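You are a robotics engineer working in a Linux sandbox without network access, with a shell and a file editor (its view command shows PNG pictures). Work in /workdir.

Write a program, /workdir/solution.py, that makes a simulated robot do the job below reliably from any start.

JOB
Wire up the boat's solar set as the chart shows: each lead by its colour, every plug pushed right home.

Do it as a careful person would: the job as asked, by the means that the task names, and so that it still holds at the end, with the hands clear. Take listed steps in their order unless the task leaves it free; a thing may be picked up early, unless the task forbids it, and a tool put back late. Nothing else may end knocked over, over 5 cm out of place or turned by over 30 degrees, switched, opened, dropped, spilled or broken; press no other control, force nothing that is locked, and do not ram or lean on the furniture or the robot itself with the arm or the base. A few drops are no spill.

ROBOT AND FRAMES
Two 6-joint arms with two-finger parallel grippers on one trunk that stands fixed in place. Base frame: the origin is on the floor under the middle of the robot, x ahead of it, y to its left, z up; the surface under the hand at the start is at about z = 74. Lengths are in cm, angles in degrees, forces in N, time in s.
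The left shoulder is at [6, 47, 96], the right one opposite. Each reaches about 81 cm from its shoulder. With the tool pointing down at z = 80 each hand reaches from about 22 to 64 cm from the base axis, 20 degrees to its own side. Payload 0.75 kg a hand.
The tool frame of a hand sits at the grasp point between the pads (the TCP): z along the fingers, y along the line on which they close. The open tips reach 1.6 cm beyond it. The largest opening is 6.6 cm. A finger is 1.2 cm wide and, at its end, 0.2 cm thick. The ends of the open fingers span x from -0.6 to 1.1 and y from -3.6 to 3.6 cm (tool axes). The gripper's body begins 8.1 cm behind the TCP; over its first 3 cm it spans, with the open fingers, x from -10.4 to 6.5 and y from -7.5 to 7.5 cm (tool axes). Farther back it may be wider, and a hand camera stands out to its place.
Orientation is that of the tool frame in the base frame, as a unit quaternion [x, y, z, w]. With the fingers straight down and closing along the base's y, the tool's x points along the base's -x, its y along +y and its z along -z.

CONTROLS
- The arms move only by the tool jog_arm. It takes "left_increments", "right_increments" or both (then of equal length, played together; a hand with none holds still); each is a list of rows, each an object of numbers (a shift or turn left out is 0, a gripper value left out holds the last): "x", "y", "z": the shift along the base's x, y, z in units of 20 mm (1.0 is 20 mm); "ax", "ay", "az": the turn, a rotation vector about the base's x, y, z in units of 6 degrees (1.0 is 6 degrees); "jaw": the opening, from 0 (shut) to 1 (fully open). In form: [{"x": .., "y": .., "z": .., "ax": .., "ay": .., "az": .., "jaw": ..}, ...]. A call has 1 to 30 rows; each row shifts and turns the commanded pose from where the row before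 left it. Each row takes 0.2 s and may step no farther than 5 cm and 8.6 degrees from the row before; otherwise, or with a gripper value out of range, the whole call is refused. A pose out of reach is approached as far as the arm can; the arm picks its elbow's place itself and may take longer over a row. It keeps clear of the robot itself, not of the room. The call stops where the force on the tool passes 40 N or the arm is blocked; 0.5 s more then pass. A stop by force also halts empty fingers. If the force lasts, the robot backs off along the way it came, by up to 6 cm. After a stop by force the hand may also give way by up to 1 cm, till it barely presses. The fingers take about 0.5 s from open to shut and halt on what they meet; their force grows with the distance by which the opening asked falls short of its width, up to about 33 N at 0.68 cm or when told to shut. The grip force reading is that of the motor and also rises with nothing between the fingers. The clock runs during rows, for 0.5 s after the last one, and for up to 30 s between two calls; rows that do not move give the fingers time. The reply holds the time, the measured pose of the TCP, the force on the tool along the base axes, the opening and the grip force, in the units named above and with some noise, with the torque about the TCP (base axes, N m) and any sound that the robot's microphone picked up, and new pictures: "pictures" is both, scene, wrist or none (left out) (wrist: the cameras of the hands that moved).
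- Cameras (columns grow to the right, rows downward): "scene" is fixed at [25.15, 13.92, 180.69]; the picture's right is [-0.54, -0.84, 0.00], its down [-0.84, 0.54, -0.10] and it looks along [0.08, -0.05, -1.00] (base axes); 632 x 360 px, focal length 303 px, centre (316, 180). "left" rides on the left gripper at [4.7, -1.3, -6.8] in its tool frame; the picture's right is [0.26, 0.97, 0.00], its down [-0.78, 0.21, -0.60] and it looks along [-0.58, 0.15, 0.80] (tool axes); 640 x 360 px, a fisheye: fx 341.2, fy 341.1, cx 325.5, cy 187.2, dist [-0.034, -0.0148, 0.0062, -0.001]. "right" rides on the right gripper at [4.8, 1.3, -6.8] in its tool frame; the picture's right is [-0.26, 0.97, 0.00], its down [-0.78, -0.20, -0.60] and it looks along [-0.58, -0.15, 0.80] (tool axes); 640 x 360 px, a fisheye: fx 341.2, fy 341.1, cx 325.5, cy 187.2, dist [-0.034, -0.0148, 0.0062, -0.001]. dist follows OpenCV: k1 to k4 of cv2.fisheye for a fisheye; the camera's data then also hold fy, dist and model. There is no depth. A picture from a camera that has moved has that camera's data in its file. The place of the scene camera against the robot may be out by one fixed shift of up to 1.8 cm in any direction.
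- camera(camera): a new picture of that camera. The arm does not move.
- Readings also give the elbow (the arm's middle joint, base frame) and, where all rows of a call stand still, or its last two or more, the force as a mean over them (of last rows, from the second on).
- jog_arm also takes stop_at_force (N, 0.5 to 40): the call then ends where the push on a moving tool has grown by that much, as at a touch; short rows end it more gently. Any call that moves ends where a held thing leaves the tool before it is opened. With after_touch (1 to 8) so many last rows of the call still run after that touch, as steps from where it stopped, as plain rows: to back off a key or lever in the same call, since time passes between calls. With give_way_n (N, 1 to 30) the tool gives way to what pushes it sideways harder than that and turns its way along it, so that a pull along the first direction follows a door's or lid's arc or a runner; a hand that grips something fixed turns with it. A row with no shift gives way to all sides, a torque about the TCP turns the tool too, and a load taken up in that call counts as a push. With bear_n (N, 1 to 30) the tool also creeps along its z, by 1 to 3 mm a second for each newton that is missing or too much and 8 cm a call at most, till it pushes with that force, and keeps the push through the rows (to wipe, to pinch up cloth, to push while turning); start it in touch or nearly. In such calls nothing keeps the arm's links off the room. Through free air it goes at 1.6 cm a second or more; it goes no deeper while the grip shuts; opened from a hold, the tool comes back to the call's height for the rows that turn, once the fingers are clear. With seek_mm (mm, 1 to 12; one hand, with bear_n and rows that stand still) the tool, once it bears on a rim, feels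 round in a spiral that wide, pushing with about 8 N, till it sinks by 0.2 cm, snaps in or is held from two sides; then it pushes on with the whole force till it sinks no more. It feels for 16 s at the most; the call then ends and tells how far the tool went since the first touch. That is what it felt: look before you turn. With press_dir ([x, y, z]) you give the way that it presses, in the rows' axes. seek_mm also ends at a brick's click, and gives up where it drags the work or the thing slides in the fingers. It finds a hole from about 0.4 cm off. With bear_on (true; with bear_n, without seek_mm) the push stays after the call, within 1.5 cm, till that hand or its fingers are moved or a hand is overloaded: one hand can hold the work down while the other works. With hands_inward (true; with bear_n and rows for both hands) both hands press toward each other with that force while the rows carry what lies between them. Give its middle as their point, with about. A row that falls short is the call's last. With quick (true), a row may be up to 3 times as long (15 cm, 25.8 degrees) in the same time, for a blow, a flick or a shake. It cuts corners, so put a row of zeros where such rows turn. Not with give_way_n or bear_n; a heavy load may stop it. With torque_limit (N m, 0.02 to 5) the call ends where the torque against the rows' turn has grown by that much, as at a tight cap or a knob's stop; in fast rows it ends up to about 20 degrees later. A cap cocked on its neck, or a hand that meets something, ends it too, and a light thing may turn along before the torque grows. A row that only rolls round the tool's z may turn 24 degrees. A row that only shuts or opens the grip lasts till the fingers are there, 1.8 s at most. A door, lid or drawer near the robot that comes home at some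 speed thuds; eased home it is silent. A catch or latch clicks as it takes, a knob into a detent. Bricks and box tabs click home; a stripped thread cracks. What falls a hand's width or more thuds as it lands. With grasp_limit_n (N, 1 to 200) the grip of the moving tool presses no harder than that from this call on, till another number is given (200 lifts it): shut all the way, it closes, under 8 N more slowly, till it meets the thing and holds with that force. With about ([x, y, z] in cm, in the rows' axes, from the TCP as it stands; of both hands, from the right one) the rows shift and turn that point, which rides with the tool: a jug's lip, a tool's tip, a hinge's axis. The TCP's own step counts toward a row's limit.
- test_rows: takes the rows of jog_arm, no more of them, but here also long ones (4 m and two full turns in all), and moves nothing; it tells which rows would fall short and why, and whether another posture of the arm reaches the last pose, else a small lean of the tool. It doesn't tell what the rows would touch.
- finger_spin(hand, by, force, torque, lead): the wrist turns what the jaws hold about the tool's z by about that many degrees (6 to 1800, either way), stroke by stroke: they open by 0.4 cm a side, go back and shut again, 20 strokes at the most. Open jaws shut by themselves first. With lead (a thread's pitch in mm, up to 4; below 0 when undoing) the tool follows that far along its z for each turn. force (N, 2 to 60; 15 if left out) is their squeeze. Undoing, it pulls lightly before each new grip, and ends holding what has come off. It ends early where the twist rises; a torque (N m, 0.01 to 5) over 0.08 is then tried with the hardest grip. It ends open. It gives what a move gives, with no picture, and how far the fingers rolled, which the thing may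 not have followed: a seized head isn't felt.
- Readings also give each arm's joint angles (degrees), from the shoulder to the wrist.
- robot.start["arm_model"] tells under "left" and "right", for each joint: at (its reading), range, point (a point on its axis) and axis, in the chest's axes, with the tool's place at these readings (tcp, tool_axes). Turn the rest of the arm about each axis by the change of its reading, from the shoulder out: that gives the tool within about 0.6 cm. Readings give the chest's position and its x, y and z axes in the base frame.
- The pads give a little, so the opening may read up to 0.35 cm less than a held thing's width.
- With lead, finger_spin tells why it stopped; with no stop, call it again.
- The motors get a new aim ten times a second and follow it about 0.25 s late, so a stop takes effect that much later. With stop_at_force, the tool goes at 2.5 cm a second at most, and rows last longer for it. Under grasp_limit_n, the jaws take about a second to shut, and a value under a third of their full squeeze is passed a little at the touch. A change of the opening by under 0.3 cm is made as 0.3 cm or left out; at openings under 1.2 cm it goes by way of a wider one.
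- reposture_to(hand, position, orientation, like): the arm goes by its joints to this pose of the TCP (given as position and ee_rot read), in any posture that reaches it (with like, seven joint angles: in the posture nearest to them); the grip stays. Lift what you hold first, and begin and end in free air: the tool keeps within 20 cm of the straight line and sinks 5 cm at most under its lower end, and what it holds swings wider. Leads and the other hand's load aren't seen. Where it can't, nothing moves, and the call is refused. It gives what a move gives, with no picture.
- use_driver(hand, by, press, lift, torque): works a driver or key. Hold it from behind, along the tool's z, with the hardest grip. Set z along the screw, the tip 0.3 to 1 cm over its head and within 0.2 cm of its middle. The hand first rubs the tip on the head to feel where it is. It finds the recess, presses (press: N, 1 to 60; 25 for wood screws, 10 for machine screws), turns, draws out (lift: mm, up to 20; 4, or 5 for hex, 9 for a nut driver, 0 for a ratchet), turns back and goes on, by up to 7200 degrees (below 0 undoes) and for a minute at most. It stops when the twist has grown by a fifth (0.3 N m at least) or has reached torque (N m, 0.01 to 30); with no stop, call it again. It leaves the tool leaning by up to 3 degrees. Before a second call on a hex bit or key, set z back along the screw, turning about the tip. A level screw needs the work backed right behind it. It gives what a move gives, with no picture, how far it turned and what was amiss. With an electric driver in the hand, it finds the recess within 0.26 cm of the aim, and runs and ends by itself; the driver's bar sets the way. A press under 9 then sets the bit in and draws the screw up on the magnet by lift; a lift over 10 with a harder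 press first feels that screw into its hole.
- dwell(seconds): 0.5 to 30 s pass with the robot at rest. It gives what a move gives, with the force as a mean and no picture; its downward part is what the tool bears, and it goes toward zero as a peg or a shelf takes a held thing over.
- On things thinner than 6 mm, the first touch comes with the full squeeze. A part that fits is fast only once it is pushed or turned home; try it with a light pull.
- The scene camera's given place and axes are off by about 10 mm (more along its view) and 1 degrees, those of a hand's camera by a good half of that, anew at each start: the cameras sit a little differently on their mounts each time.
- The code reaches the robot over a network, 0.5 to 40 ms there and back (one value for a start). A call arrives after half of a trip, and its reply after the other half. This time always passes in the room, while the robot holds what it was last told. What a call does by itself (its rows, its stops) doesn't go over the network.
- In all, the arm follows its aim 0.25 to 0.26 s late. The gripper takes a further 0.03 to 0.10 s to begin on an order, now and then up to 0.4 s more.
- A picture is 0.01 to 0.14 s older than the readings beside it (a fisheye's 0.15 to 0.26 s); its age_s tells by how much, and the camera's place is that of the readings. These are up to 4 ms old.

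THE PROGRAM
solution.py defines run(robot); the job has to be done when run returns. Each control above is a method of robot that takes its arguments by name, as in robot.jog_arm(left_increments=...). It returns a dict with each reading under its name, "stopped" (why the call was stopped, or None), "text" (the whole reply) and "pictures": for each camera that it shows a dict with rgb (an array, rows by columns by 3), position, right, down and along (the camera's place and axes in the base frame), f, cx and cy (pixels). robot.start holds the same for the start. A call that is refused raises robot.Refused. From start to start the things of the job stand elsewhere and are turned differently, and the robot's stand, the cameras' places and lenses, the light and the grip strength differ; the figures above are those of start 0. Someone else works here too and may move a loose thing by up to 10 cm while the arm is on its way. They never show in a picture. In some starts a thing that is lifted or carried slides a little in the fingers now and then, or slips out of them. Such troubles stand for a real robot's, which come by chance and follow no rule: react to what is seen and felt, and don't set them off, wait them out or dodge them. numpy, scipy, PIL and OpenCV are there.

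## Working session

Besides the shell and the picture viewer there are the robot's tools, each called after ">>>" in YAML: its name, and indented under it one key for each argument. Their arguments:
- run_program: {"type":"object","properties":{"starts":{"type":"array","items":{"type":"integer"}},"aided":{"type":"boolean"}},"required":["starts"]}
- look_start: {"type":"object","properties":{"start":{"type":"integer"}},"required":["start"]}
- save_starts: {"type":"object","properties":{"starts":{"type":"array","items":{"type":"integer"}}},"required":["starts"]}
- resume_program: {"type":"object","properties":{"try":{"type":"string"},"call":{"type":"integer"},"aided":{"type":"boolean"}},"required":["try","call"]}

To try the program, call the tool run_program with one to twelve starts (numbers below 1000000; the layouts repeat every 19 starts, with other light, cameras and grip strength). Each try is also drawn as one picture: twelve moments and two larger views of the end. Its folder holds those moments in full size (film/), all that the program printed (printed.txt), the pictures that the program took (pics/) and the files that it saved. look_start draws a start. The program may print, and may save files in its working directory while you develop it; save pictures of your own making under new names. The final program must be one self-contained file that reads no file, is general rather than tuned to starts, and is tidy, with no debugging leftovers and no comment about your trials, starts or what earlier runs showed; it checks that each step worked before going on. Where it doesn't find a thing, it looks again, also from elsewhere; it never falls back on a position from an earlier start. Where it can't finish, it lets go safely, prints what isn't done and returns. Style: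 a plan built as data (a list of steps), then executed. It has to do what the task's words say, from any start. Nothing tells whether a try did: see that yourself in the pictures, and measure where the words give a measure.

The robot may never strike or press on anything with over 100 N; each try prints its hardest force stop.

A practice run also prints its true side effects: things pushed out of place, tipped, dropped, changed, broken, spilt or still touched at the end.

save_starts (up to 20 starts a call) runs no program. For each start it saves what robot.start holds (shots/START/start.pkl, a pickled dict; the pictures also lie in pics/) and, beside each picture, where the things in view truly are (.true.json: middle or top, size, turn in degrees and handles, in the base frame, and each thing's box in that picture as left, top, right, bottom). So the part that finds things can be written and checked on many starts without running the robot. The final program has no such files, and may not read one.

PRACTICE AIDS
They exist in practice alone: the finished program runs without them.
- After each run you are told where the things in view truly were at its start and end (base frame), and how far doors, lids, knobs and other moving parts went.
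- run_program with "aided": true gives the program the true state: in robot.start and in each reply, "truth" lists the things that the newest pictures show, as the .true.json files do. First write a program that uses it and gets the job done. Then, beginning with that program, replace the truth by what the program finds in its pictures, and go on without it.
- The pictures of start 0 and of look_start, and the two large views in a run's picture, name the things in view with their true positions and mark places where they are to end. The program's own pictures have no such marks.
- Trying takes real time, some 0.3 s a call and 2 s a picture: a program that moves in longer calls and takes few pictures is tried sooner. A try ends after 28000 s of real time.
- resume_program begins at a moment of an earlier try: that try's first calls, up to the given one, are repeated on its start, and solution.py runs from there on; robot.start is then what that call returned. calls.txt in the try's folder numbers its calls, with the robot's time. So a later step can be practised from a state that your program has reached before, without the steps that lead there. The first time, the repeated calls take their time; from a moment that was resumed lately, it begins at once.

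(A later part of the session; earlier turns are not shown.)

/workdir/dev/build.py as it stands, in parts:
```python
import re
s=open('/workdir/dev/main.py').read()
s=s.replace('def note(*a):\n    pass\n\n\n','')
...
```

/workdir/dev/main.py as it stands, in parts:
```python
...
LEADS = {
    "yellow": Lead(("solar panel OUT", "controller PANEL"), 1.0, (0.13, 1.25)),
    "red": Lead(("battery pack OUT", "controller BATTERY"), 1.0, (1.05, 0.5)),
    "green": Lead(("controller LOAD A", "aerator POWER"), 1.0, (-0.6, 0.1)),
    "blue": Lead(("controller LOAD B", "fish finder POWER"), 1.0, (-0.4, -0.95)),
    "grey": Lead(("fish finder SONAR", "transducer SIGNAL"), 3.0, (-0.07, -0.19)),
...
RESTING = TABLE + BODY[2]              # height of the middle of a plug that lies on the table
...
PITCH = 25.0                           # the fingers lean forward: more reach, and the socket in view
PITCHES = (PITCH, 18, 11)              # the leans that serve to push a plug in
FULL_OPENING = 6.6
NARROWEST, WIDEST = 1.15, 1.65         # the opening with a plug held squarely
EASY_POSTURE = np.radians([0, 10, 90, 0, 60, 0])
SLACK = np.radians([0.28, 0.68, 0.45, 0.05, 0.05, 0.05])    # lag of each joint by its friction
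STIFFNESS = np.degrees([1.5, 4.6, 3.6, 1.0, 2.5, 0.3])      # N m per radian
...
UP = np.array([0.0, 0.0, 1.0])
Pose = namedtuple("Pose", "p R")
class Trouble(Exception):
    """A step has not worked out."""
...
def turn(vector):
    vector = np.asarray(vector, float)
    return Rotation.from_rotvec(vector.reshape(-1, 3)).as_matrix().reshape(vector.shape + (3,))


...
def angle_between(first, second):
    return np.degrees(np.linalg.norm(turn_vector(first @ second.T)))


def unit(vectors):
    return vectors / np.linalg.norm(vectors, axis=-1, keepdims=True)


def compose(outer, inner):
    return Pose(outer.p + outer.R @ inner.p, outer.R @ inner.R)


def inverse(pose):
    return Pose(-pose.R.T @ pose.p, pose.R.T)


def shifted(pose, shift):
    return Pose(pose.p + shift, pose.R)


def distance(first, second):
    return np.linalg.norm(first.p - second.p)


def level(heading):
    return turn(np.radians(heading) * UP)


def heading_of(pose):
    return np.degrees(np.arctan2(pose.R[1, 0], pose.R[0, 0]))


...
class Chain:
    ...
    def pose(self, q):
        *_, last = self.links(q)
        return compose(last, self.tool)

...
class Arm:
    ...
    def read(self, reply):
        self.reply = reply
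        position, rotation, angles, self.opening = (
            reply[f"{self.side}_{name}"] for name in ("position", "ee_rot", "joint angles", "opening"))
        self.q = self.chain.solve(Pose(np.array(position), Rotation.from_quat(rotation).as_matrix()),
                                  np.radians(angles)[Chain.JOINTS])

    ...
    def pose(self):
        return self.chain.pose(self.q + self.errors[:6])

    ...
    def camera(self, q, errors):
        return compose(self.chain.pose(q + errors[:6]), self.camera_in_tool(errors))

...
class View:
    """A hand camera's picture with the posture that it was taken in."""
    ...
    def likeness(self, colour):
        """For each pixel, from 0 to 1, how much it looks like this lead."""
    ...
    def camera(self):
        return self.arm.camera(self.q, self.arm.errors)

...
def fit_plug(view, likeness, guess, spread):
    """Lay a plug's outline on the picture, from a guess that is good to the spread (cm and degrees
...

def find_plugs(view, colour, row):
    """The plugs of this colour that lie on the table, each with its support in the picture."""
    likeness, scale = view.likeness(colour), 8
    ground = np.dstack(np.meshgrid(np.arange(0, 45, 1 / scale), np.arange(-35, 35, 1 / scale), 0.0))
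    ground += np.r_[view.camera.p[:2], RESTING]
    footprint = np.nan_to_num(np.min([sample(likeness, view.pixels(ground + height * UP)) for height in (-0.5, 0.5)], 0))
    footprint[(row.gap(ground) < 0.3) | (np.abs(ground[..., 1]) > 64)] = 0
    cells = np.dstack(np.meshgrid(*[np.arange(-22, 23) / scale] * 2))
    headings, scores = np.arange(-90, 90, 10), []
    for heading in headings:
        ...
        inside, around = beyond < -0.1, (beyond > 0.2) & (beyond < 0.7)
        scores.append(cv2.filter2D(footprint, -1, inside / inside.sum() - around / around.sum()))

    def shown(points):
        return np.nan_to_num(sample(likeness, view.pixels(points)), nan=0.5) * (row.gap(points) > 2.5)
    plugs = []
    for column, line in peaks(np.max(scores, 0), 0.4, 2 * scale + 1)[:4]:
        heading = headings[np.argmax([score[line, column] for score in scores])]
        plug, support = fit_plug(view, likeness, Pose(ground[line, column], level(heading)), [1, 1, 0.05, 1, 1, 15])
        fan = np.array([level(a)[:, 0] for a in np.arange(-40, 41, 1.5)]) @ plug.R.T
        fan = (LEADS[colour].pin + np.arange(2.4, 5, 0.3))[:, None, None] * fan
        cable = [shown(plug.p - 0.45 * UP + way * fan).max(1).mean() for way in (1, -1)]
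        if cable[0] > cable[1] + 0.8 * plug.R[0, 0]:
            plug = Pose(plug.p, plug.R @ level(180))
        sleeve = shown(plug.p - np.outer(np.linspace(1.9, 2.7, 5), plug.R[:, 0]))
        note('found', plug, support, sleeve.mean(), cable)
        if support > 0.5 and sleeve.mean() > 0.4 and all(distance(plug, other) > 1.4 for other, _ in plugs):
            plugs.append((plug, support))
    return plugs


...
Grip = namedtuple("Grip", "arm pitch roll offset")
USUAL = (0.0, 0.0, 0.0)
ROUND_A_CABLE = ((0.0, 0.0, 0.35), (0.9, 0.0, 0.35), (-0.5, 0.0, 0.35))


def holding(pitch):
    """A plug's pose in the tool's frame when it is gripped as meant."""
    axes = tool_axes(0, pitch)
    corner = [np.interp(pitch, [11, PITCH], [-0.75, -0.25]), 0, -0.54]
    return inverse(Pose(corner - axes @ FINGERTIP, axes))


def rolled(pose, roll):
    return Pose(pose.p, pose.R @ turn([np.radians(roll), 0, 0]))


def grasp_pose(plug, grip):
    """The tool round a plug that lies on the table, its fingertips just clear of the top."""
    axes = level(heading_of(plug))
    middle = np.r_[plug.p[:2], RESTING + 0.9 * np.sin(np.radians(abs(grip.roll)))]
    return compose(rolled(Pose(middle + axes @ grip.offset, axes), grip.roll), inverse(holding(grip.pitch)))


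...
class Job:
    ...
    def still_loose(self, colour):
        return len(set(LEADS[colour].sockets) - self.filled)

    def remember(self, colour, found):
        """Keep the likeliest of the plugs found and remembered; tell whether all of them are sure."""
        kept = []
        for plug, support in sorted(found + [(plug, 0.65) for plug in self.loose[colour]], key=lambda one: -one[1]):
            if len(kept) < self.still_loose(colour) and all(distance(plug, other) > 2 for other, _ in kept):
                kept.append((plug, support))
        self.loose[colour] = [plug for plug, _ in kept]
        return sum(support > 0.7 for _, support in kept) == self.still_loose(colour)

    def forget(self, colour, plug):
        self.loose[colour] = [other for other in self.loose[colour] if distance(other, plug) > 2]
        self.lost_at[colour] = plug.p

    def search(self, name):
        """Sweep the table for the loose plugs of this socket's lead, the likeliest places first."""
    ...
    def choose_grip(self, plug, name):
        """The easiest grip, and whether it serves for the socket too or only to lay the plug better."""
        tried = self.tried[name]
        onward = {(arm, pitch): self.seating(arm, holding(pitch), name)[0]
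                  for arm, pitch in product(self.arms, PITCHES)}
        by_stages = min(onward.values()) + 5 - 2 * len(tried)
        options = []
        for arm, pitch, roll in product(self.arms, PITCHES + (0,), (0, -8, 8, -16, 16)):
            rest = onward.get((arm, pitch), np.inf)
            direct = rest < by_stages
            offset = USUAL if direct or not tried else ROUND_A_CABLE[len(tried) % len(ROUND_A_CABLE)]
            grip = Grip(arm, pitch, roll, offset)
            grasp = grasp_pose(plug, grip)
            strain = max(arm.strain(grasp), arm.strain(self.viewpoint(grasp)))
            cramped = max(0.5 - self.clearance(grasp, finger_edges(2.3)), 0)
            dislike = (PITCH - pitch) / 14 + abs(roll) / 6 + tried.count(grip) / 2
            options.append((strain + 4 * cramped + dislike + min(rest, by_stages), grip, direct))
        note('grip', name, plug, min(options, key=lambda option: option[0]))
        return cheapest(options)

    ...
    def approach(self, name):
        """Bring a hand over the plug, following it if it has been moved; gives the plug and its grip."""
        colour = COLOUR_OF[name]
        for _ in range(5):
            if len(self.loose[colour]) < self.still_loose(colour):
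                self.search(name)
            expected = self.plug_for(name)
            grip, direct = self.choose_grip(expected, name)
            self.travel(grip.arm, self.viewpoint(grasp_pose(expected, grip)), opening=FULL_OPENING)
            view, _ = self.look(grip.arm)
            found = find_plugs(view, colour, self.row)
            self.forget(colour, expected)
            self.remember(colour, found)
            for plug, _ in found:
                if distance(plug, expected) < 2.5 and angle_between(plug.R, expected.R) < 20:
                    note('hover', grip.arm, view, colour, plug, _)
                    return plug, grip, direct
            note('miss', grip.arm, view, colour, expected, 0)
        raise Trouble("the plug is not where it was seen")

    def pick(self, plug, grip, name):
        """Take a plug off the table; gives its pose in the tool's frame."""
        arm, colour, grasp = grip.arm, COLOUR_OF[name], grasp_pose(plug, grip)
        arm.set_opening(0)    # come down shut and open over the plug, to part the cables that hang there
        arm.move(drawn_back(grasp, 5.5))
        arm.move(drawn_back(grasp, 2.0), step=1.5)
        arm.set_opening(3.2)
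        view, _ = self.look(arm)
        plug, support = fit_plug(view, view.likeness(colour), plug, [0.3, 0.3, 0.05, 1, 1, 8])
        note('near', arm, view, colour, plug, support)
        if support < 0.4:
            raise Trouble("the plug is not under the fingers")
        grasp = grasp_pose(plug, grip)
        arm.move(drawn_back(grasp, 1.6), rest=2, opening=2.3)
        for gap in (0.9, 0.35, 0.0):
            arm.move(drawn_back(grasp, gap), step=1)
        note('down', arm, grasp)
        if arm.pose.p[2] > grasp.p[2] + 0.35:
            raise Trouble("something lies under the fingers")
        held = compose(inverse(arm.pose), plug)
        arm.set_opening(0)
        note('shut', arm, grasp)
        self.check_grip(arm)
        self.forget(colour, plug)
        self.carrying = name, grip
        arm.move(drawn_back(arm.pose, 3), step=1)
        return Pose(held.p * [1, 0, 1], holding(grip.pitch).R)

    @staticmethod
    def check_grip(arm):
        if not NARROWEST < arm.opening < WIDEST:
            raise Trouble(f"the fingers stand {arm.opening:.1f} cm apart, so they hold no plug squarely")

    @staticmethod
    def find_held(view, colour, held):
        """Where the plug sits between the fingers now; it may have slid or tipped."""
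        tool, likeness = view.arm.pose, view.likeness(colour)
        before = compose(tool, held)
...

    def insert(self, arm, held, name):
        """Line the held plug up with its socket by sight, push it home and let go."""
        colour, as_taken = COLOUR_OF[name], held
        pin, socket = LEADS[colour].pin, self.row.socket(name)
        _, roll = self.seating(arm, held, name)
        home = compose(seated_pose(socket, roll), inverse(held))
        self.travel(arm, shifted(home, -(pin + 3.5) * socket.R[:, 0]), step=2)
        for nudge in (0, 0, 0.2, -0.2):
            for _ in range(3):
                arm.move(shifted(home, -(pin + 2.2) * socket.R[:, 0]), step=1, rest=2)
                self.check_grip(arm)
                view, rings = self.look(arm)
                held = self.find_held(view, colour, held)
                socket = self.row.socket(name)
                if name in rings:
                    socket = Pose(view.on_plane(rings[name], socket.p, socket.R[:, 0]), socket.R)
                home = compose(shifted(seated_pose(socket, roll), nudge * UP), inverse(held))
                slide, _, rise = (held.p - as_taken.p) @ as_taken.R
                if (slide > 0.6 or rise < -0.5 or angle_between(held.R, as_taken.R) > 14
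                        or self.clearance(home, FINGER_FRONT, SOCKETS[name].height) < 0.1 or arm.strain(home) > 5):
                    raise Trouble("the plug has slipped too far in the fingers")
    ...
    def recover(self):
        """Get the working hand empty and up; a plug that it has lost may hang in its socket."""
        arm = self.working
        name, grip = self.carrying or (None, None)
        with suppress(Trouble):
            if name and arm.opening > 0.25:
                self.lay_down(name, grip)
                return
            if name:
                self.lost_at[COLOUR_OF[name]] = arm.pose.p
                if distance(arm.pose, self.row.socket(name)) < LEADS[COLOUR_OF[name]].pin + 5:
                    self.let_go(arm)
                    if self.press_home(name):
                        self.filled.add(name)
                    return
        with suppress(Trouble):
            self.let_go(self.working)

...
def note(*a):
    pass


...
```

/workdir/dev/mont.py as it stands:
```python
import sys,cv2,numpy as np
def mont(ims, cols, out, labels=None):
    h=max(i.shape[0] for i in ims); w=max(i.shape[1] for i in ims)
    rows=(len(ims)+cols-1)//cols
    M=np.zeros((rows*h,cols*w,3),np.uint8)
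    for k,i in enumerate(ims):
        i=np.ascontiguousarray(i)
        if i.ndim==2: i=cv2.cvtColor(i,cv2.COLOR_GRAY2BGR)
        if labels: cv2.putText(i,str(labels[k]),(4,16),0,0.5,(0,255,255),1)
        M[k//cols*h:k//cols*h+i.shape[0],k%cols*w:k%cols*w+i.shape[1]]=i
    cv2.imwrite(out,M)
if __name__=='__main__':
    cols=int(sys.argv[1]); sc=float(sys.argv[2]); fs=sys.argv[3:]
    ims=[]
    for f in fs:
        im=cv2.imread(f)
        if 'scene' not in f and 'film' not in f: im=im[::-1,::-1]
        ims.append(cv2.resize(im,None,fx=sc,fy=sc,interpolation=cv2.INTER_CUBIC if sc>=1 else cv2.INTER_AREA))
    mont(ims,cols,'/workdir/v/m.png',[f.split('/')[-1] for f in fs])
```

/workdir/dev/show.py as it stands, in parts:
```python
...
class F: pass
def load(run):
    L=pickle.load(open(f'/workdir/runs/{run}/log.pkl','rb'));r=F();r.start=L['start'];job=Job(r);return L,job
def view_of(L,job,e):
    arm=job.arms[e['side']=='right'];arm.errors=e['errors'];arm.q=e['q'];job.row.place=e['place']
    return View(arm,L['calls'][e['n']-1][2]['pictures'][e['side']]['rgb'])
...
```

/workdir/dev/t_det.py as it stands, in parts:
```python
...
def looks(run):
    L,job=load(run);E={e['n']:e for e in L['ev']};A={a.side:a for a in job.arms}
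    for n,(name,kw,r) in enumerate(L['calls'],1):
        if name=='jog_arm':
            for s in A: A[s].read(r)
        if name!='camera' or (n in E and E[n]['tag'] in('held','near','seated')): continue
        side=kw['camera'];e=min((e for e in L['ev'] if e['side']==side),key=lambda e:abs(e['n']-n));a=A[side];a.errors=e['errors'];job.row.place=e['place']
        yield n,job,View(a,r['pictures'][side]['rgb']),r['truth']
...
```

View /workdir/v/m.png

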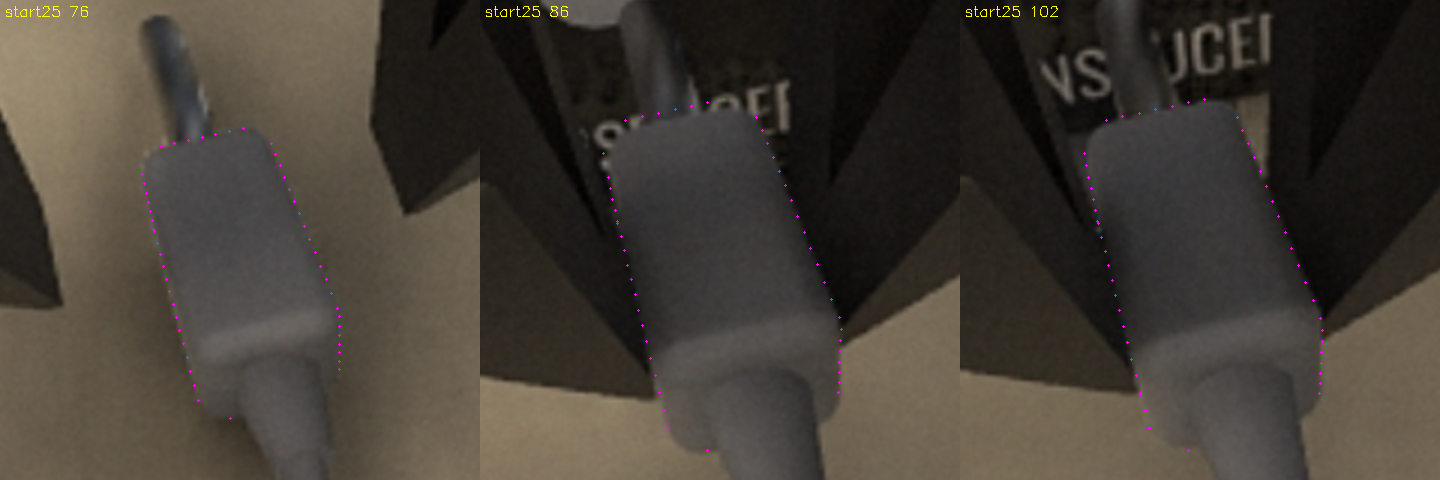

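```bash
cd /workdir; cat > dev/t_held4.py <<'E'
import sys,glob,pickle,os
sys.path.insert(0,'/workdir/dev')
from show import *
np.set_printoptions(suppress=True,precision=2,linewidth=200)
def cases():
    if os.path.exists('/workdir/v/held.pkl') and len(sys.argv)<2: return pickle.load(open('/workdir/v/held.pkl','rb'))
    C=[]
    for run in sorted(os.path.basename(r) for r in glob.glob('/workdir/runs/0[1-9][0-9]_*') if os.path.exists(r+'/log.pkl') and r.split('/')[-1][:3] in ('013','015','017','019','020','021','022')):
        L,job=load(run);ev=L['ev']
        for a,b in zip(ev,ev[1:]):
            if a['tag']=='near' and b['tag']=='held' and b['truth'] and a['truth']:
                arm=job.arms[a['side']=='right'];arm.errors=a['errors'];arm.read(L['calls'][a['n']+3][2]);tool=arm.pose
                pitch=np.degrees(np.arcsin(tool.R[:,2]@unit(np.cross(tool.R[:,1],UP))));pitch=min((25,18,11),key=lambda p:abs(p-pitch))
                h=compose(inverse(tool),Pose(*a['plug']));held=Pose(h.p*[1,0,1],holding(pitch).R)
                arm.read(L['calls'][a['n']+4][2]);t2=arm.pose;h2=compose(inverse(t2),Pose(*a['plug']))
                C.append(dict(run=run,a=a,b=b,held=tuple(held),held2=tuple(h2),rgb=L['calls'][b['n']-1][2]['pictures'][b['side']]['rgb'],start={k:v for k,v in L['start'].items()}))
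    pickle.dump(C,open('/workdir/v/held.pkl','wb'));return C
def variants(view,like,before):
    out={}
    out['tight']=fit_plug(view,like,before,[0.1,0.04,0.05,0.5,0.5,0.5])
    def best(gs,sp): return max((fit_plug(view,like,compose(before,Pose(np.array([s,0,-d]),turn([0,np.radians(t),0]))),sp) for s,d,t in gs),key=lambda x:x[1])
    out['shift']=best(product((0,-.5,.5),(0,.4),(0,)),[0.4,0.04,0.3,0.5,1,0.5])
    out['loose']=best(product((0,-.5,.5),(0,.4),(0,12,-12)),[0.4,0.04,0.3,0.5,6,0.5])
    return out
if __name__=='__main__':
    R=[];jobs={}
    for c in cases():
        if c['run'] not in jobs: r=F();r.start=c['start'];jobs[c['run']]=Job(r)
        job=jobs[c['run']];b=c['b'];arm=job.arms[b['side']=='right'];arm.errors=b['errors'];arm.q=b['q'];v=View(arm,c['rgb']);like=v.likeness(b['colour'])
        o=variants(v,like,compose(arm.pose,Pose(*c['held'])));pin=LEADS[b['colour']].pin;t=b['truth']
        ttip=t['centre'][2]+np.sin(np.radians(t['tilt']-90))*(1.5+(pin+1)/2-0.0)
        row={k:(p.p[2]+p.R[2,0]*(1.49+pin)-ttip,s,np.degrees(np.arcsin(p.R[2,0]))-(t['tilt']-90)) for k,(p,s) in o.items()}
        R.append((c['run'],b['n'],b['colour'],row))
    pickle.dump(R,open('/workdir/v/held_res.pkl','wb'))
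    for k in ('tight','shift','loose'):
        for g in (0,1):
            e=np.array([r[3][k][0] for r in R if (r[2]=='grey')==g]);print(k,'grey' if g else 'col',len(e),'mean %.2f sd %.2f'%(e.mean(),e.std()),np.sort(np.abs(e))[-4:])
    for r in R:
        if r[3]['loose'][1]>r[3]['tight'][1]+0.1 or abs(r[3]['tight'][0])>0.25: print(r[:3],{k:np.round(v,2).tolist() for k,v in r[3].items()})
E
time python3 dev/t_held4.py new
```

```text
tight col 144 mean -0.09 sd 0.07 [0.25 0.26 0.27 0.28]
tight grey 37 mean -0.05 sd 0.11 [0.2  0.2  0.2  0.48]
shift col 144 mean -0.08 sd 0.07 [0.2  0.21 0.21 0.25]
shift grey 37 mean -0.04 sd 0.12 [0.21 0.22 0.25 0.52]
loose col 144 mean -0.06 sd 0.06 [0.19 0.2  0.21 0.23]
loose grey 37 mean 0.06 sd 0.17 [0.36 0.39 0.41 0.58]
('013_start13', 328, 'grey') {'tight': [0.48, 0.66, 10.04], 'shift': [0.52, 0.68, 9.01], 'loose': [0.15, 0.8, 3.66]}
('013_start15', 189, 'blue') {'tight': [-0.17, 0.82, 0.04], 'shift': [-0.08, 0.92, 0.09], 'loose': [-0.06, 0.94, 1.57]}
('013_start15', 292, 'red') {'tight': [-0.19, 0.82, 0.16], 'shift': [-0.19, 0.84, 0.36], 'loose': [-0.15, 0.92, 2.2]}
('013_start4', 83, 'grey') {'tight': [-0.09, 0.7, -0.61], 'shift': [-0.09, 0.76, -0.26], 'loose': [0.39, 0.82, 5.08]}
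('015_start17', 125, 'blue') {'tight': [-0.25, 0.86, -1.99], 'shift': [-0.18, 0.9, -1.84], 'loose': [-0.07, 0.92, 0.9]}
('015_start17', 194, 'green') {'tight': [-0.28, 0.84, -1.53], 'shift': [-0.17, 0.96, -1.61], 'loose': [-0.15, 0.96, -1.16]}
('015_start17', 336, 'yellow') {'tight': [0.14, 0.68, 9.24], 'shift': [0.09, 0.76, 7.79], 'loose': [-0.06, 0.92, 0.56]}
('015_start18', 259, 'red') {'tight': [-0.27, 0.67, -1.64], 'shift': [-0.12, 0.76, -1.3], 'loose': [-0.1, 0.76, 0.29]}
('017_start19', 224, 'green') {'tight': [-0.17, 0.7, -0.98], 'shift': [-0.21, 0.78, -0.63], 'loose': [-0.13, 0.82, 2.18]}
('017_start19', 400, 'yellow') {'tight': [-0.26, 0.94, -1.69], 'shift': [-0.25, 0.96, -1.14], 'loose': [-0.21, 0.98, 0.71]}
('017_start25', 86, 'grey') {'tight': [-0.13, 0.8, -1.46], 'shift': [0.01, 0.86, -1.02], 'loose': [0.41, 0.92, 4.24]}
('017_start28', 231, 'green') {'tight': [-0.2, 0.67, -1.57], 'shift': [-0.2, 0.75, -0.78], 'loose': [-0.1, 0.84, 2.07]}
real	0m27.856s
user	0m27.472s
sys	0m0.500s
```

```bash
cd /workdir; python3 - <<'E'
s=open('dev/main.py').read()
def rep(a,b,n=1):
    global s
    assert s.count(a)==n,(s.count(a),a)
    s=s.replace(a,b)
rep('''def find_plugs(view, colour, row):
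''','''def fit_by_tiers(view, likeness, tiers, margin):
    """The best fit from tiers of guesses and their spread; a later, looser tier must win by the margin."""
    best, needed = None, -1
    for guesses, spread in tiers:
        if needed < 1:
            fit = max((fit_plug(view, likeness, guess, spread) for guess in guesses), key=lambda fit: fit[1])
            best, needed = fit if fit[1] > needed else best, max(needed, fit[1] + margin)
    return best


def fit_lying(view, likeness, guess, doubt):
    """A plug on the table: flat as a rule, but its cable may hold it raised or rolled."""
    ray = (view.camera.p - guess.p) / (view.camera.p - guess.p)[2]
    askew = [rolled(shifted(guess, rise * ray), roll) for rise, roll in product((0.3, 1.3), (0, -25, 25))]
    return fit_by_tiers(view, likeness, [([guess], [doubt, doubt, 0.05, 1, 1, 5 + 10 * doubt]),
                                         (askew, [doubt, doubt, 0.5, 15, 8, 15])], 0.2)


def fit_held(view, colour, held):
    """Where the plug sits between the fingers now, in the tool's frame; it may have slid or tipped."""
    before = compose(view.arm.pose, held)
    slid = [shifted(before, before.R @ [slide, 0, -drop]) for slide, drop in product((0, -0.5, 0.5), (0, 0.4))]
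    tipped = [Pose(plug.p, plug.R @ turn([0, np.radians(tip), 0])) for plug, tip in product(slid, (0, 12, -12))]
    plug, support = fit_by_tiers(view, view.likeness(colour), [([before], [0.1, 0.04, 0.05, 0.5, 0.5, 0.5]),
                                                               (slid, [0.4, 0.04, 0.3, 0.5, 1, 0.5]),
                                                               (tipped, [0.4, 0.04, 0.3, 0.5, 6, 0.5])], 0.09)
    note('held', view.arm, view, colour, plug, support)
    if support < 0.35:
        raise Trouble("the plug is not to be made out between the fingers")
    return compose(inverse(view.arm.pose), plug)


def find_plugs(view, colour, row):
''')
rep("fit_plug(view, likeness, Pose(ground[line, column], level(heading)), [1, 1, 0.05, 1, 1, 15])","fit_lying(view, likeness, Pose(ground[line, column], level(heading)), 1.0)")
rep("fit_plug(view, view.likeness(colour), plug, [0.3, 0.3, 0.05, 1, 1, 8])","fit_lying(view, view.likeness(colour), plug, 0.3)")
rep("for a in np.arange(-40, 41, 1.5)]) @ plug.R.T","for a in heading_of(plug) + np.arange(-40, 41, 1.5)])")
i=s.index('    @staticmethod\n    def find_held');j=s.index('    def insert(')
s=s[:i]+s[j:]
rep("self.find_held(view, colour, held)","fit_held(view, colour, held)")
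rep('''def rolled(pose, roll):
    return Pose(pose.p, pose.R @ turn([np.radians(roll), 0, 0]))


''','')
rep('''def distance(first, second):''','''def rolled(pose, roll):
    return Pose(pose.p, pose.R @ turn([np.radians(roll), 0, 0]))


def distance(first, second):''')
rep('''USUAL = (0.0, 0.0, 0.0)
ROUND_A_CABLE = ((0.0, 0.0, 0.35), (0.9, 0.0, 0.35), (-0.5, 0.0, 0.35))
''','''USUAL = (0.0, 0.0, 0.0)
# To shift a plug that is hard to get at, the fingers also take it higher up, by its nose or by its sleeve.
OFFSETS = (USUAL, (0.0, 0.0, 0.35), (0.9, 0.0, 0.35), (-2.5, 0.0, 0.0))
''')
rep("    middle = np.r_[plug.p[:2], RESTING + 0.9 * np.sin(np.radians(abs(grip.roll)))]\n",
    "    lowest = RESTING + 0.9 * np.sin(np.radians(abs(grip.roll)))\n    middle = np.r_[plug.p[:2], max(plug.p[2] - 0.25, lowest)]\n")
rep('''        by_stages = min(onward.values()) + 5 - 2 * len(tried)
        options = []
        for arm, pitch, roll in product(self.arms, PITCHES + (0,), (0, -8, 8, -16, 16)):
            rest = onward.get((arm, pitch), np.inf)
            direct = rest < by_stages
            offset = USUAL if direct or not tried else ROUND_A_CABLE[len(tried) % len(ROUND_A_CABLE)]
            grip = Grip(arm, pitch, roll, offset)
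''','''        by_stages = min(onward.values()) + 5
        options = []
        for grip in map(Grip._make, product(self.arms, PITCHES + (0,), (0, -8, 8, -16, 16), OFFSETS)):
            arm, pitch, roll, offset = grip
            rest = onward.get((arm, pitch), np.inf) if offset == USUAL else np.inf
''')
rep('''            dislike = (PITCH - pitch) / 14 + abs(roll) / 6 + tried.count(grip) / 2
            options.append((strain + 4 * cramped + dislike + min(rest, by_stages), grip, direct))
''','''            oddness = (PITCH - pitch) / 14 + abs(roll) / 6 + OFFSETS.index(offset) / 4
            staleness = tried.count(grip) / 2 + 2 * sum(other.offset == offset for other in tried)
            cost = strain + 4 * cramped + oddness + staleness + min(rest, by_stages)
            options.append((cost, grip, rest < by_stages))
''')
rep('''            if len(self.loose[colour]) < self.still_loose(colour):
                self.search(name)
''','''            missing = len(self.loose[colour]) < self.still_loose(colour)
            if missing:
                self.search(name)
''')
rep('''                if distance(plug, expected) < 2.5 and angle_between(plug.R, expected.R) < 20:
                    note('hover', grip.arm, view, colour, plug, _)
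                    return plug, grip, direct
            note('miss', grip.arm, view, colour, expected, 0)
''','''                if distance(plug, expected) < 2.5 and plug.R[:, 0] @ expected.R[:, 0] > np.cos(np.radians(20)):
                    note('hover', grip.arm, view, colour, plug, _)
                    return plug, grip, direct
            note('miss', grip.arm, view, colour, expected, 0)
            if missing and all(distance(plug, expected) > 2.5 for plug, _ in found):
                return expected, grip, direct    # hidden from here, though the search has just seen it
''')
rep('''        self.check_grip(arm)
        self.forget(colour, plug)
''','''        if grip.offset == USUAL or arm.opening < EMPTY:
            self.check_grip(arm)
        self.forget(colour, plug)
''')
rep("if name and arm.opening > 0.25:","if name and arm.opening > EMPTY:")
rep('''NARROWEST, WIDEST = 1.15, 1.65         # the opening with a plug held squarely
''','''NARROWEST, WIDEST = 1.15, 1.65         # the opening with a plug held squarely
EMPTY = 0.2                            # below this the fingers hold nothing
''')
open('dev/main.py','w').write(s)
E
cat dev/t_det.py; cat > dev/t_lie.py <<'E'
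import sys,glob,os
sys.path.insert(0,'/workdir/dev')
from show import *
import main
from multiprocessing import Pool
np.set_printoptions(suppress=True,precision=2,linewidth=200)
def one(run):
    L,job=load(run);out=[];n=0;seen=set()
    for e in L['ev']:
        if e['tag'] not in('hover','miss','near'): continue
        v=view_of(L,job,e);T=[t for t in L['calls'][e['n']-1][2].get('truth',[]) if t['name']==e['colour']+' plug']
        key=(e['tag'],e['colour'],tuple(np.round(e['plug'][0]/2)))
        if key in seen or not T: continue
        seen.add(key)
        F_=find_plugs(v,e['colour'],job.row) if e['tag']!='near' else [fit_lying(v,v.likeness(e['colour']),Pose(*e['plug']),0.3)]
        for p,s in F_:
            n+=1;c=p.p+p.R[:,0]*(LEADS[e['colour']].pin-1)/2;t=min(T,key=lambda t:np.linalg.norm(c-t['centre']));err=c-t['centre']
            if abs(p.p[2]-RESTING)>0.15 or abs(p.R[2,1])>0.1 or np.linalg.norm(err)>2 or t['centre'][2]>74.95:
                out.append('%s %d %s %s sup %.2f err %s truez %.1f tilt %.0f/%.0f roll %.0f dist %.0f'%(run[4:],e['n'],e['tag'],e['colour'],s,err,t['centre'][2],np.degrees(np.arcsin(p.R[2,0])),t['tilt']-90,np.degrees(np.arcsin(p.R[2,1])),np.linalg.norm(p.p-v.camera.p)))
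    return n,out
if __name__=='__main__':
    runs=sorted(os.path.basename(r) for a in sys.argv[1:] for r in glob.glob('/workdir/runs/'+a+'*'))
    R=Pool(4).map(one,runs);print(sum(r[0] for r in R))
    for r in R:
        for l in r[1]: print(l)
E
nproc; time python3 dev/t_lie.py 013 015 017
```

```text
import sys,time
sys.path.insert(0,'/workdir/dev')
from show import *
import main
np.set_printoptions(suppress=True,linewidth=200,precision=1)
def looks(run):
    L,job=load(run);E={e['n']:e for e in L['ev']};A={a.side:a for a in job.arms}
    for n,(name,kw,r) in enumerate(L['calls'],1):
        if name=='jog_arm':
            for s in A: A[s].read(r)
        if name!='camera' or (n in E and E[n]['tag'] in('held','near','seated')): continue
        side=kw['camera'];e=min((e for e in L['ev'] if e['side']==side),key=lambda e:abs(e['n']-n));a=A[side];a.errors=e['errors'];job.row.place=e['place']
        yield n,job,View(a,r['pictures'][side]['rgb']),r['truth']
if __name__=='__main__':
  cols=sys.argv[1].split(',');gates=[float(x) for x in sys.argv[2].split(',')]
  for g in gates:
    main.GREY=g;tp=0;fp=[];rej=[];rev=[]
    for run in sys.argv[3:]:
      for n,job,v,T in looks(run):
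        for c in cols:
            rec=[];main.note=lambda *a:rec.append(a[1:]);F=find_plugs(v,c,job.row)
            tr=[t for t in T if t['name']==c+' plug' and t['centre'][2]<77]
            hit=lambda p:[t for t in tr if np.linalg.norm((p.p+p.R[:,0]*(LEADS[c].pin-1)/2-t['centre'])[:2])<2.3]
            for p,s in F:
                if hit(p):
                    tp+=1
                    if abs((heading_of(p)-hit(p)[0]['yaw']-90+180)%360-180)>30: rev.append((run[4:],n,c,round(heading_of(p)),hit(p)[0]['yaw']+90))
                else: fp.append((run[4:],n,c,p.p[:2].round(0).tolist(),round(float(s),2)))
            rej+=[(run[4:],n,c,round(float(sl),1)) for p,s,sl,cb in rec if s>0.5 and sl<=0.4 and hit(p)]
    print('gate',g,'tp',tp,'fp',fp,'\n  rev',rev,'\n  true but no sleeve',rej)
2
505
start13 172 hover yellow sup 0.69 err [-0.27 -0.2   0.26] truez 74.7 tilt 27/0 roll -16 dist 16
start13 310 miss grey sup 0.86 err [ 0.02  0.13 -0.15] truez 74.9 tilt -13/-10 roll 5 dist 18
start11 109 hover green sup 0.78 err [ 0.15  0.32 -0.24] truez 74.7 tilt -16/0 roll -4 dist 18
start11 178 hover blue sup 0.76 err [ 0.43  0.41 -0.51] truez 74.7 tilt -18/0 roll -2 dist 18
start12 169 hover green sup 0.76 err [-0.14  0.59 -0.22] truez 74.7 tilt -25/0 roll -1 dist 18
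start17 318 miss yellow sup 1.00 err [ 0.18  0.59 -0.17] truez 75.0 tilt -11/-12 roll 2 dist 22
start17 318 miss yellow sup 0.60 err [-0.58  0.    0.63] truez 74.7 tilt -7/0 roll 4 dist 18
start17 321 hover yellow sup 1.00 err [ 0.25  0.71 -0.23] truez 75.0 tilt -10/-12 roll -2 dist 18
start17 326 near yellow sup 0.92 err [ 0.16  0.55 -0.25] truez 75.0 tilt -1/-9 roll -1 dist 12
start7 111 near green sup 1.00 err [-0.33  0.01 -0.11] truez 74.7 tilt -1/0 roll -2 dist 11
start7 258 hover red sup 0.76 err [-0.29 -0.11 -0.19] truez 74.7 tilt -10/0 roll 3 dist 18
start19 184 hover green sup 0.92 err [ 0.33 -0.15 -0.27] truez 75.0 tilt -0/-12 roll 1 dist 17
start19 189 near green sup 0.80 err [ 0.37 -0.1  -0.32] truez 75.0 tilt -1/-11 roll 2 dist 12
start19 206 miss green sup 0.51 err [ 0.4  -0.29 -0.24] truez 75.0 tilt 0/-11 roll 0 dist 18
start19 209 hover green sup 0.96 err [ 0.34 -0.06 -0.26] truez 75.0 tilt -0/-11 roll -0 dist 15
start19 248 hover green sup 0.80 err [ 0.36 -0.09 -0.27] truez 75.0 tilt -0/-9 roll 0 dist 17
start19 253 near green sup 0.82 err [ 0.27 -0.13 -0.25] truez 75.0 tilt -0/-9 roll 1 dist 12
start21 31 hover grey sup 0.74 err [-0.41  0.87 -0.59] truez 74.7 tilt -19/0 roll -6 dist 18
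start21 113 hover blue sup 0.76 err [-0.34  0.83 -0.45] truez 74.7 tilt -21/0 roll -7 dist 19
start22 108 hover blue sup 0.80 err [-0.56  0.42 -0.25] truez 74.7 tilt -19/0 roll -4 dist 17
start25 191 hover blue sup 0.78 err [-0.23  0.46 -0.31] truez 74.7 tilt -17/0 roll -5 dist 18
start25 257 hover green sup 0.76 err [-0.56  0.38 -0.3 ] truez 74.7 tilt -20/0 roll -4 dist 18
start27 31 hover grey sup 0.74 err [-0.91  0.88  0.02] truez 74.8 tilt -21/-3 roll 4 dist 17
start27 182 hover green sup 0.80 err [-0.71  0.78 -0.32] truez 74.7 tilt -14/0 roll -1 dist 19
start27 315 miss yellow sup 1.00 err [-0.94  0.98 -0.24] truez 75.1 tilt -1/-4 roll 53 dist 21
start27 318 miss yellow sup 1.00 err [-1.06  0.82 -0.08] truez 75.1 tilt -4/-4 roll -32 dist 17
real	0m28.593s
user	0m51.233s
sys	0m2.167s
```

```bash
cd /workdir; python3 - <<'E'
s=open('dev/main.py').read()
def rep(a,b,n=1):
    global s
    assert s.count(a)==n,(s.count(a),a)
    s=s.replace(a,b)
rep('''    askew = [rolled(''','''    flat = [shifted(guess, ahead * doubt * guess.R[:, 0]) for ahead in (0, 0.7, -0.7)]
    askew = [rolled(''')
rep("[([guess], [doubt, doubt, 0.05,","[(flat, [doubt, doubt, 0.05,")
rep('''        if support > 0.5 and sleeve.mean() > 0.4 and all(distance(plug, other) > 1.4 for other, _ in plugs):
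            plugs.append((plug, support))
    return plugs
''','''        if support > 0.5 and sleeve.mean() > 0.4:
            plugs.append((plug, support))
    return distinct(plugs)
''')
rep('''def find_plugs(view, colour, row):
''','''def distinct(fits):
    """The best fit of each plug, the surest first."""
    kept = []
    for plug, support in sorted(fits, key=lambda fit: -fit[1]):
        if all(distance(plug, other) > 1.7 for other, _ in kept):
            kept.append((plug, support))
    return kept


def find_plugs(view, colour, row):
''')
rep('''        kept = []
        for plug, support in sorted(found + [(plug, 0.65) for plug in self.loose[colour]], key=lambda one: -one[1]):
            if len(kept) < self.still_loose(colour) and all(distance(plug, other) > 2 for other, _ in kept):
                kept.append((plug, support))
''','''        kept = distinct(found + [(plug, 0.65) for plug in self.loose[colour]])[:self.still_loose(colour)]
''')
open('dev/main.py','w').write(s)
E
python3 dev/t_lie.py 013 015 017 | grep -v start19; cat > dev/t_det2.py <<'E'
import sys,glob,os
sys.path.insert(0,'/workdir/dev')
from t_det import *
from multiprocessing import Pool
def one(run):
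    tp=0;fp=[];rev=[];odd=[]
    for n,job,v,T in looks(run):
        if n>330 and 'start27' in run or n>28 and n%3: continue
        for c in LEADS:
            tr=[t for t in T if t['name']==c+' plug' and t['centre'][2]<77]
            hit=lambda p:[t for t in tr if np.linalg.norm((p.p+p.R[:,0]*(LEADS[c].pin-1)/2-t['centre'])[:2])<2.3]
            for p,s in find_plugs(v,c,job.row):
                if hit(p):
                    tp+=1
                    if abs((heading_of(p)-hit(p)[0]['yaw']-90+180)%360-180)>30: rev.append((n,c,round(heading_of(p)),hit(p)[0]['yaw']+90))
                    if abs(p.p[2]-RESTING)>0.3 and hit(p)[0]['centre'][2]<74.9: odd.append((n,c,round(p.p[2]-RESTING,1).item(),round(float(s),2)))
                else: fp.append((n,c,p.p.round(1).tolist(),round(float(s),2)))
    return run[4:],tp,'fp',fp,'rev',rev,'odd',odd
if __name__=='__main__':
    runs=sorted(os.path.basename(r) for a in sys.argv[1:] for r in glob.glob('/workdir/runs/'+a+'*'))
    for r in Pool(2).map(one,runs): print(*r)
E
time python3 dev/t_det2.py 015 017
```

```text
509
start13 172 hover yellow sup 0.69 err [-0.27 -0.2   0.26] truez 74.7 tilt 27/0 roll -16 dist 16
start13 310 miss grey sup 0.86 err [ 0.02  0.13 -0.15] truez 74.9 tilt -13/-10 roll 5 dist 18
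start11 178 hover blue sup 0.76 err [ 0.43  0.41 -0.51] truez 74.7 tilt -18/0 roll -2 dist 18
start17 318 miss yellow sup 1.00 err [ 0.18  0.59 -0.17] truez 75.0 tilt -11/-12 roll 2 dist 22
start17 321 hover yellow sup 1.00 err [ 0.25  0.71 -0.23] truez 75.0 tilt -10/-12 roll -2 dist 18
start17 326 near yellow sup 0.92 err [ 0.16  0.55 -0.25] truez 75.0 tilt -1/-9 roll -1 dist 12
start7 111 near green sup 1.00 err [-0.33  0.01 -0.11] truez 74.7 tilt -1/0 roll -2 dist 11
start21 113 hover blue sup 0.76 err [-0.34  0.83 -0.45] truez 74.7 tilt -21/0 roll -7 dist 19
start27 315 miss yellow sup 1.00 err [-0.94  0.98 -0.24] truez 75.1 tilt -1/-4 roll 53 dist 21
start27 318 miss yellow sup 1.00 err [-1.06  0.82 -0.08] truez 75.1 tilt -4/-4 roll -32 dist 17
start11 45 fp [(210, 'red', [48.8, 8.4, 76.0], 0.79)] rev [] odd []
start12 47 fp [] rev [] odd []
start16 55 fp [] rev [] odd [(14, 'green', 0.3, 0.92)]
start17 60 fp [] rev [] odd []
start18 59 fp [] rev [] odd []
start7 51 fp [] rev [(21, 'red', 54, 22.0)] odd [(21, 'red', 0.7, 0.82)]
start19 69 fp [] rev [(6, 'blue', 59, 7.0)] odd [(6, 'blue', 1.0, 0.88)]
start21 50 fp [] rev [] odd []
start22 57 fp [(25, 'red', [45.5, 23.6, 76.1], 0.63)] rev [(6, 'yellow', 34, -14.0), (141, 'green', 78, 17.0)] odd [(141, 'green', 0.5, 0.61)]
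start25 42 fp [] rev [] odd []
start27 66 fp [(8, 'yellow', [46.2, 30.1, 75.6], 0.84), (11, 'blue', [38.4, -10.8, 76.1], 0.66)] rev [] odd []
start28 64 fp [(8, 'grey', [53.9, -17.9, 75.1], 0.68)] rev [] odd []
start29 67 fp [(22, 'grey', [42.1, -31.2, 74.7], 0.56)] rev [(291, 'yellow', 63, 6.0)] odd [(291, 'yellow', 1.0, 0.86)]
start33 65 fp [] rev [(291, 'yellow', 65, -6.0)] odd [(291, 'yellow', 0.8, 1.0)]
real	1m53.265s
user	3m14.290s
sys	0m6.890s
```

```bash
cd /workdir; python3 - <<'E'
s=open('dev/main.py').read()
i=s.index('def fit_by_tiers');j=s.index("    note('held', view.arm")
s=s[:i]+'''def best_fit(view, likeness, *tiers):
    """The best fit from tiers of guesses, each with its spread and a handicap for its looseness."""
    best, most = None, -1
    for guesses, spread, handicap in tiers:
        for guess in guesses if most < 1 - handicap else ():
            plug, support = fit_plug(view, likeness, guess, spread)
            if support - handicap > most:
                best, most = plug, support - handicap
    return best, most


def fit_lying(view, likeness, guess, doubt):
    """A plug on the table: flat as a rule, but its cable may hold it raised or rolled."""
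    ray = (view.camera.p - guess.p) / (view.camera.p - guess.p)[2]
    flat = [shifted(guess, ahead * doubt * guess.R[:, 0]) for ahead in (0, 0.7, -0.7)]
    askew = [rolled(shifted(guess, rise * ray), roll) for rise, roll in product((0.3, 1.3), (0, -25, 25))]
    return best_fit(view, likeness,
                    (flat, [doubt, doubt, 0.05, 1, 1, 5 + 10 * doubt], 0),
                    (askew, [doubt, doubt, 0.5, 15, 8, 15], 0.25))


def fit_held(view, colour, held):
    """Where the plug sits between the fingers now, in the tool's frame; it may have slid or tipped."""
    before = compose(view.arm.pose, held)
    slid = [shifted(before, before.R @ [slide, 0, -drop]) for slide, drop in product((0, -0.5, 0.5), (0, 0.4))]
    tipped = [Pose(plug.p, plug.R @ turn([0, np.radians(tip), 0])) for plug, tip in product(slid, (0, 12, -12))]
    plug, support = best_fit(view, view.likeness(colour),
                             ([before], [0.1, 0.04, 0.05, 0.5, 0.5, 0.5], 0),
                             (slid, [0.4, 0.04, 0.3, 0.5, 1, 0.5], 0.05),
                             (tipped, [0.4, 0.04, 0.3, 0.5, 6, 0.5], 0.13))
'''+s[j:]
open('dev/main.py','w').write(s)
E
python3 dev/t_lie.py 013 015 017 | grep -v start19; python3 - <<'E'
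import sys;sys.path.insert(0,'/workdir/dev');sys.argv=['x']
from t_held4 import *
import main
jobs={};R=[]
for c in cases():
    if c['run'] not in jobs: r=F();r.start=c['start'];jobs[c['run']]=Job(r)
    job=jobs[c['run']];b=c['b'];arm=job.arms[b['side']=='right'];arm.errors=b['errors'];arm.q=b['q'];v=View(arm,c['rgb'])
    p=compose(arm.pose,fit_held(v,b['colour'],Pose(*c['held'])));pin=LEADS[b['colour']].pin;t=b['truth']
    ttip=t['centre'][2]+np.sin(np.radians(t['tilt']-90))*(1.5+(pin+1)/2);R.append((pin>1,p.p[2]+p.R[2,0]*(1.49+pin)-ttip))
R=np.array(R)
for g in (0,1): e=R[R[:,0]==g,1];print(g,e.mean(),e.std(),np.sort(e)[[0,1,2,-3,-2,-1]])
E
```

```text
508
start17 318 miss yellow sup 0.78 err [ 0.15  0.49 -0.27] truez 75.0 tilt -1/-12 roll 0 dist 22
start17 321 hover yellow sup 0.78 err [ 0.15  0.65 -0.28] truez 75.0 tilt -1/-12 roll -0 dist 18
start17 326 near yellow sup 0.92 err [ 0.16  0.55 -0.25] truez 75.0 tilt -1/-9 roll -1 dist 12
start7 111 near green sup 1.00 err [-0.33  0.01 -0.11] truez 74.7 tilt -1/0 roll -2 dist 11
start27 315 miss yellow sup 0.75 err [-0.94  0.98 -0.24] truez 75.1 tilt -1/-4 roll 53 dist 21
start27 318 miss yellow sup 0.75 err [-1.06  0.82 -0.08] truez 75.1 tilt -4/-4 roll -32 dist 17
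0 -0.09257031566127377 0.05894171091104442 [-0.26 -0.25 -0.23  0.01  0.03  0.08]
1 -0.053260676526660576 0.07980584900892783 [-0.21 -0.2  -0.2   0.05  0.06  0.15]
```

```bash
cd /workdir; cat > dev/res.sh <<'E'
# usage: res.sh RUN CALL 'python body using job'
cat > /workdir/solution.py <<F
import sys; sys.path.insert(0,'/workdir/dev'); import wrap
from main import *
from inject import *
def script(job):
    $3
def run(robot): wrap.run(robot,("$1",$2),script)
F
E
echo "" > dev/inject.py; sh dev/res.sh 017_start27 312 'execute(job,[("connect","controller PANEL"),("connect","solar panel OUT"),("clear",)])'; cat solution.py
```

```text
import sys; sys.path.insert(0,'/workdir/dev'); import wrap
from main import *
from inject import *
def script(job):
    execute(job,[("connect","controller PANEL"),("connect","solar panel OUT"),("clear",)])
def run(robot): wrap.run(robot,("017_start27",312),script)
```

>>> resume_program:
  try: "017_start27"
  call: 312
  aided: true

```text
start 27: the program ran to its end; ended at 417 s after 75 calls; force stops 0; side effects: none; picture: runs/018_start27/film.png
truly, at the start (base frame, cm): yellow lead middle [37.0, 32.3, 74.4]; yellow plug middle [48.1, 36.9, 74.7], turned -83.0 degrees; yellow plug middle [48.9, 30.2, 74.7], turned -86.0 degrees; red lead middle [32.9, 21.2, 74.4]; red plug middle [44.1, 22.7, 74.7], turned -102.0 degrees; red plug middle [44.2, 15.7, 74.7], turned -99.0 degrees; green lead middle [32.6, -1.4, 74.3]; green plug middle [41.1, 7.1, 74.7], turned -63.0 degrees; green plug middle [44.5, 0.7, 74.7], turned -63.0 degrees; blue lead middle [30.1, -21.5, 74.3]; blue plug middle [39.3, -13.8, 74.7], turned -66.0 degrees; blue plug middle [42.1, -20.4, 74.7], turned -68.0 degrees; grey lead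 middle [30.2, -23.5, 74.5]; grey plug middle [43.2, -25.8, 74.8], turned -109.0 degrees; grey plug middle [39.7, -32.3, 74.7], turned -119.0 degrees
truly, at the end (base frame, cm): yellow lead middle [43.0, 24.4, 76.1]; yellow plug middle [53.5, 35.5, 78.5], turned -89.0 degrees; yellow plug middle [53.4, 13.5, 78.6], turned -90.0 degrees; red lead middle [42.4, 16.3, 76.0]; red plug middle [53.5, 24.2, 78.5], turned -90.0 degrees; red plug middle [53.5, 8.0, 78.5], turned -90.0 degrees; green lead middle [42.3, -5.1, 76.1]; green plug middle [53.5, 2.4, 78.5], turned -90.0 degrees; green plug middle [53.5, -11.8, 78.5], turned -90.0 degrees; blue lead middle [42.5, -11.8, 76.1]; blue plug middle [53.4, -3.1, 78.5], turned -90.0 degrees; blue plug middle [53.5, -20.8, 78.5], turned -90.0 degrees; grey lead middle [42.2, -31.7, 76.1]; grey plug middle [54.4, -26.4, 78.5], turned -90.0 degrees; grey plug middle [54.4, -36.5, 78.5], turned -90.0 degrees
calls 75 filled 10 row [54.34  6.04  1.15]
```

```bash
cd /workdir; grep -v push runs/018_start27/notes.txt | cut -c1-170 | head -14; python3 - <<'E'
import pickle
for run in ('017_start28','017_start33','017_start21'):
    print(run,[ (l.split()[0],' '.join(l.split()[2:5])[:22]) for l in open(f'/workdir/runs/{run}/notes.txt') if ' ring ' in l and 'False' in l])
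E
N=$(grep " ring " runs/017_start28/notes.txt | grep False | awk '{print $1}' | sed -n '1p;3p;5p;7p' | tr '\n' ' '); python3 dev/show.py 2 017_start28 $N
```

```text
== 2 4s connect ['controller PANEL']
row [54.34  6.05  1.14] {'yellow': [([47.0, 38.0], 9), ([47.0, 31.0], 5)], 'red': [], 'green': [], 'blue': [], 'grey': []}
[-0.06  0.02  0.25 -2.52  3.18 -2.07] [ 0.92 -0.14 -0.57] [-0.21 -0.31 -0.14] n 44 tips [-0.3  -0.25  0.13 -0.24] rms 0.56
[ 0.57 -0.21  0.13  1.11 -1.13  0.11] [ 0.01  0.23 -0.51] [-0.13 -0.17  0.  ] n 60 tips [-0.65  0.03  0.4  -0.26] rms 0.33
  2 grip [47.5 30.9] 5 l (18, 0, (0.0, 0.0, 0.0)) direct 0.5
  5 miss l sup 0.00 err [-5.42 -2.08 -0.37] yaw -30 tilt 4 (true [52.9, 33.0, 75.1] 35 -4)
  5 grip [51.8 33.9] 34 l (25.0, -8, (0.0, 0.0, 0.0)) direct 4.0
  8 hover l sup 0.75 err [-1.13  0.85 -0.01] yaw -2 tilt 0 (true [52.9, 33.0, 75.1] 35 -4)
  13 near l sup 0.98 err [-1.09  0.82 -0.01] yaw -1 tilt -0 (true [52.9, 33.0, 75.1] 36 -4)
  17 down [0.01 0.04 0.05] [ 0.3 -0.1  0.1] f [-2.8, 1.6, 2.3] op 2.3 
  18 shut [ 0.08 -0.05  0.1 ] [ 0.2 -0.2  0. ] f [-3.8, 0.6, 1.2] op 1.39 
  23 held l sup 0.94 err [-0.95  0.77  0.  ] yaw 0 tilt 5 (true [50.4, 13.5, 78.3] 1 -5) [0.61 0.02 1.08] [-0.  25.4 -0. ]
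  23 ring controller PANEL True [-0.    0.02 -0.01] aside 0.16 ang 0.4 roll 0 strain 0.0
  27 mouth [ 0.06 -0.11  0.08] [-0.2 -0.1 -0.1] f [-4.6, 3.7, 1.5] op 1.39 
017_start28 [('45', 'fish finder SONAR'), ('126', 'controller LOAD B'), ('162', 'fish finder POWER'), ('196', 'aerator POWER False'), ('231', 'controller LOAD A'), ('248', 'controller LOAD A'), ('282', 'controller BATTERY Fal'), ('316', 'battery pack OUT')]
017_start33 [('202', 'controller LOAD B'), ('272', 'controller BATTERY Fal')]
017_start21 [('232', 'controller LOAD A')]
```

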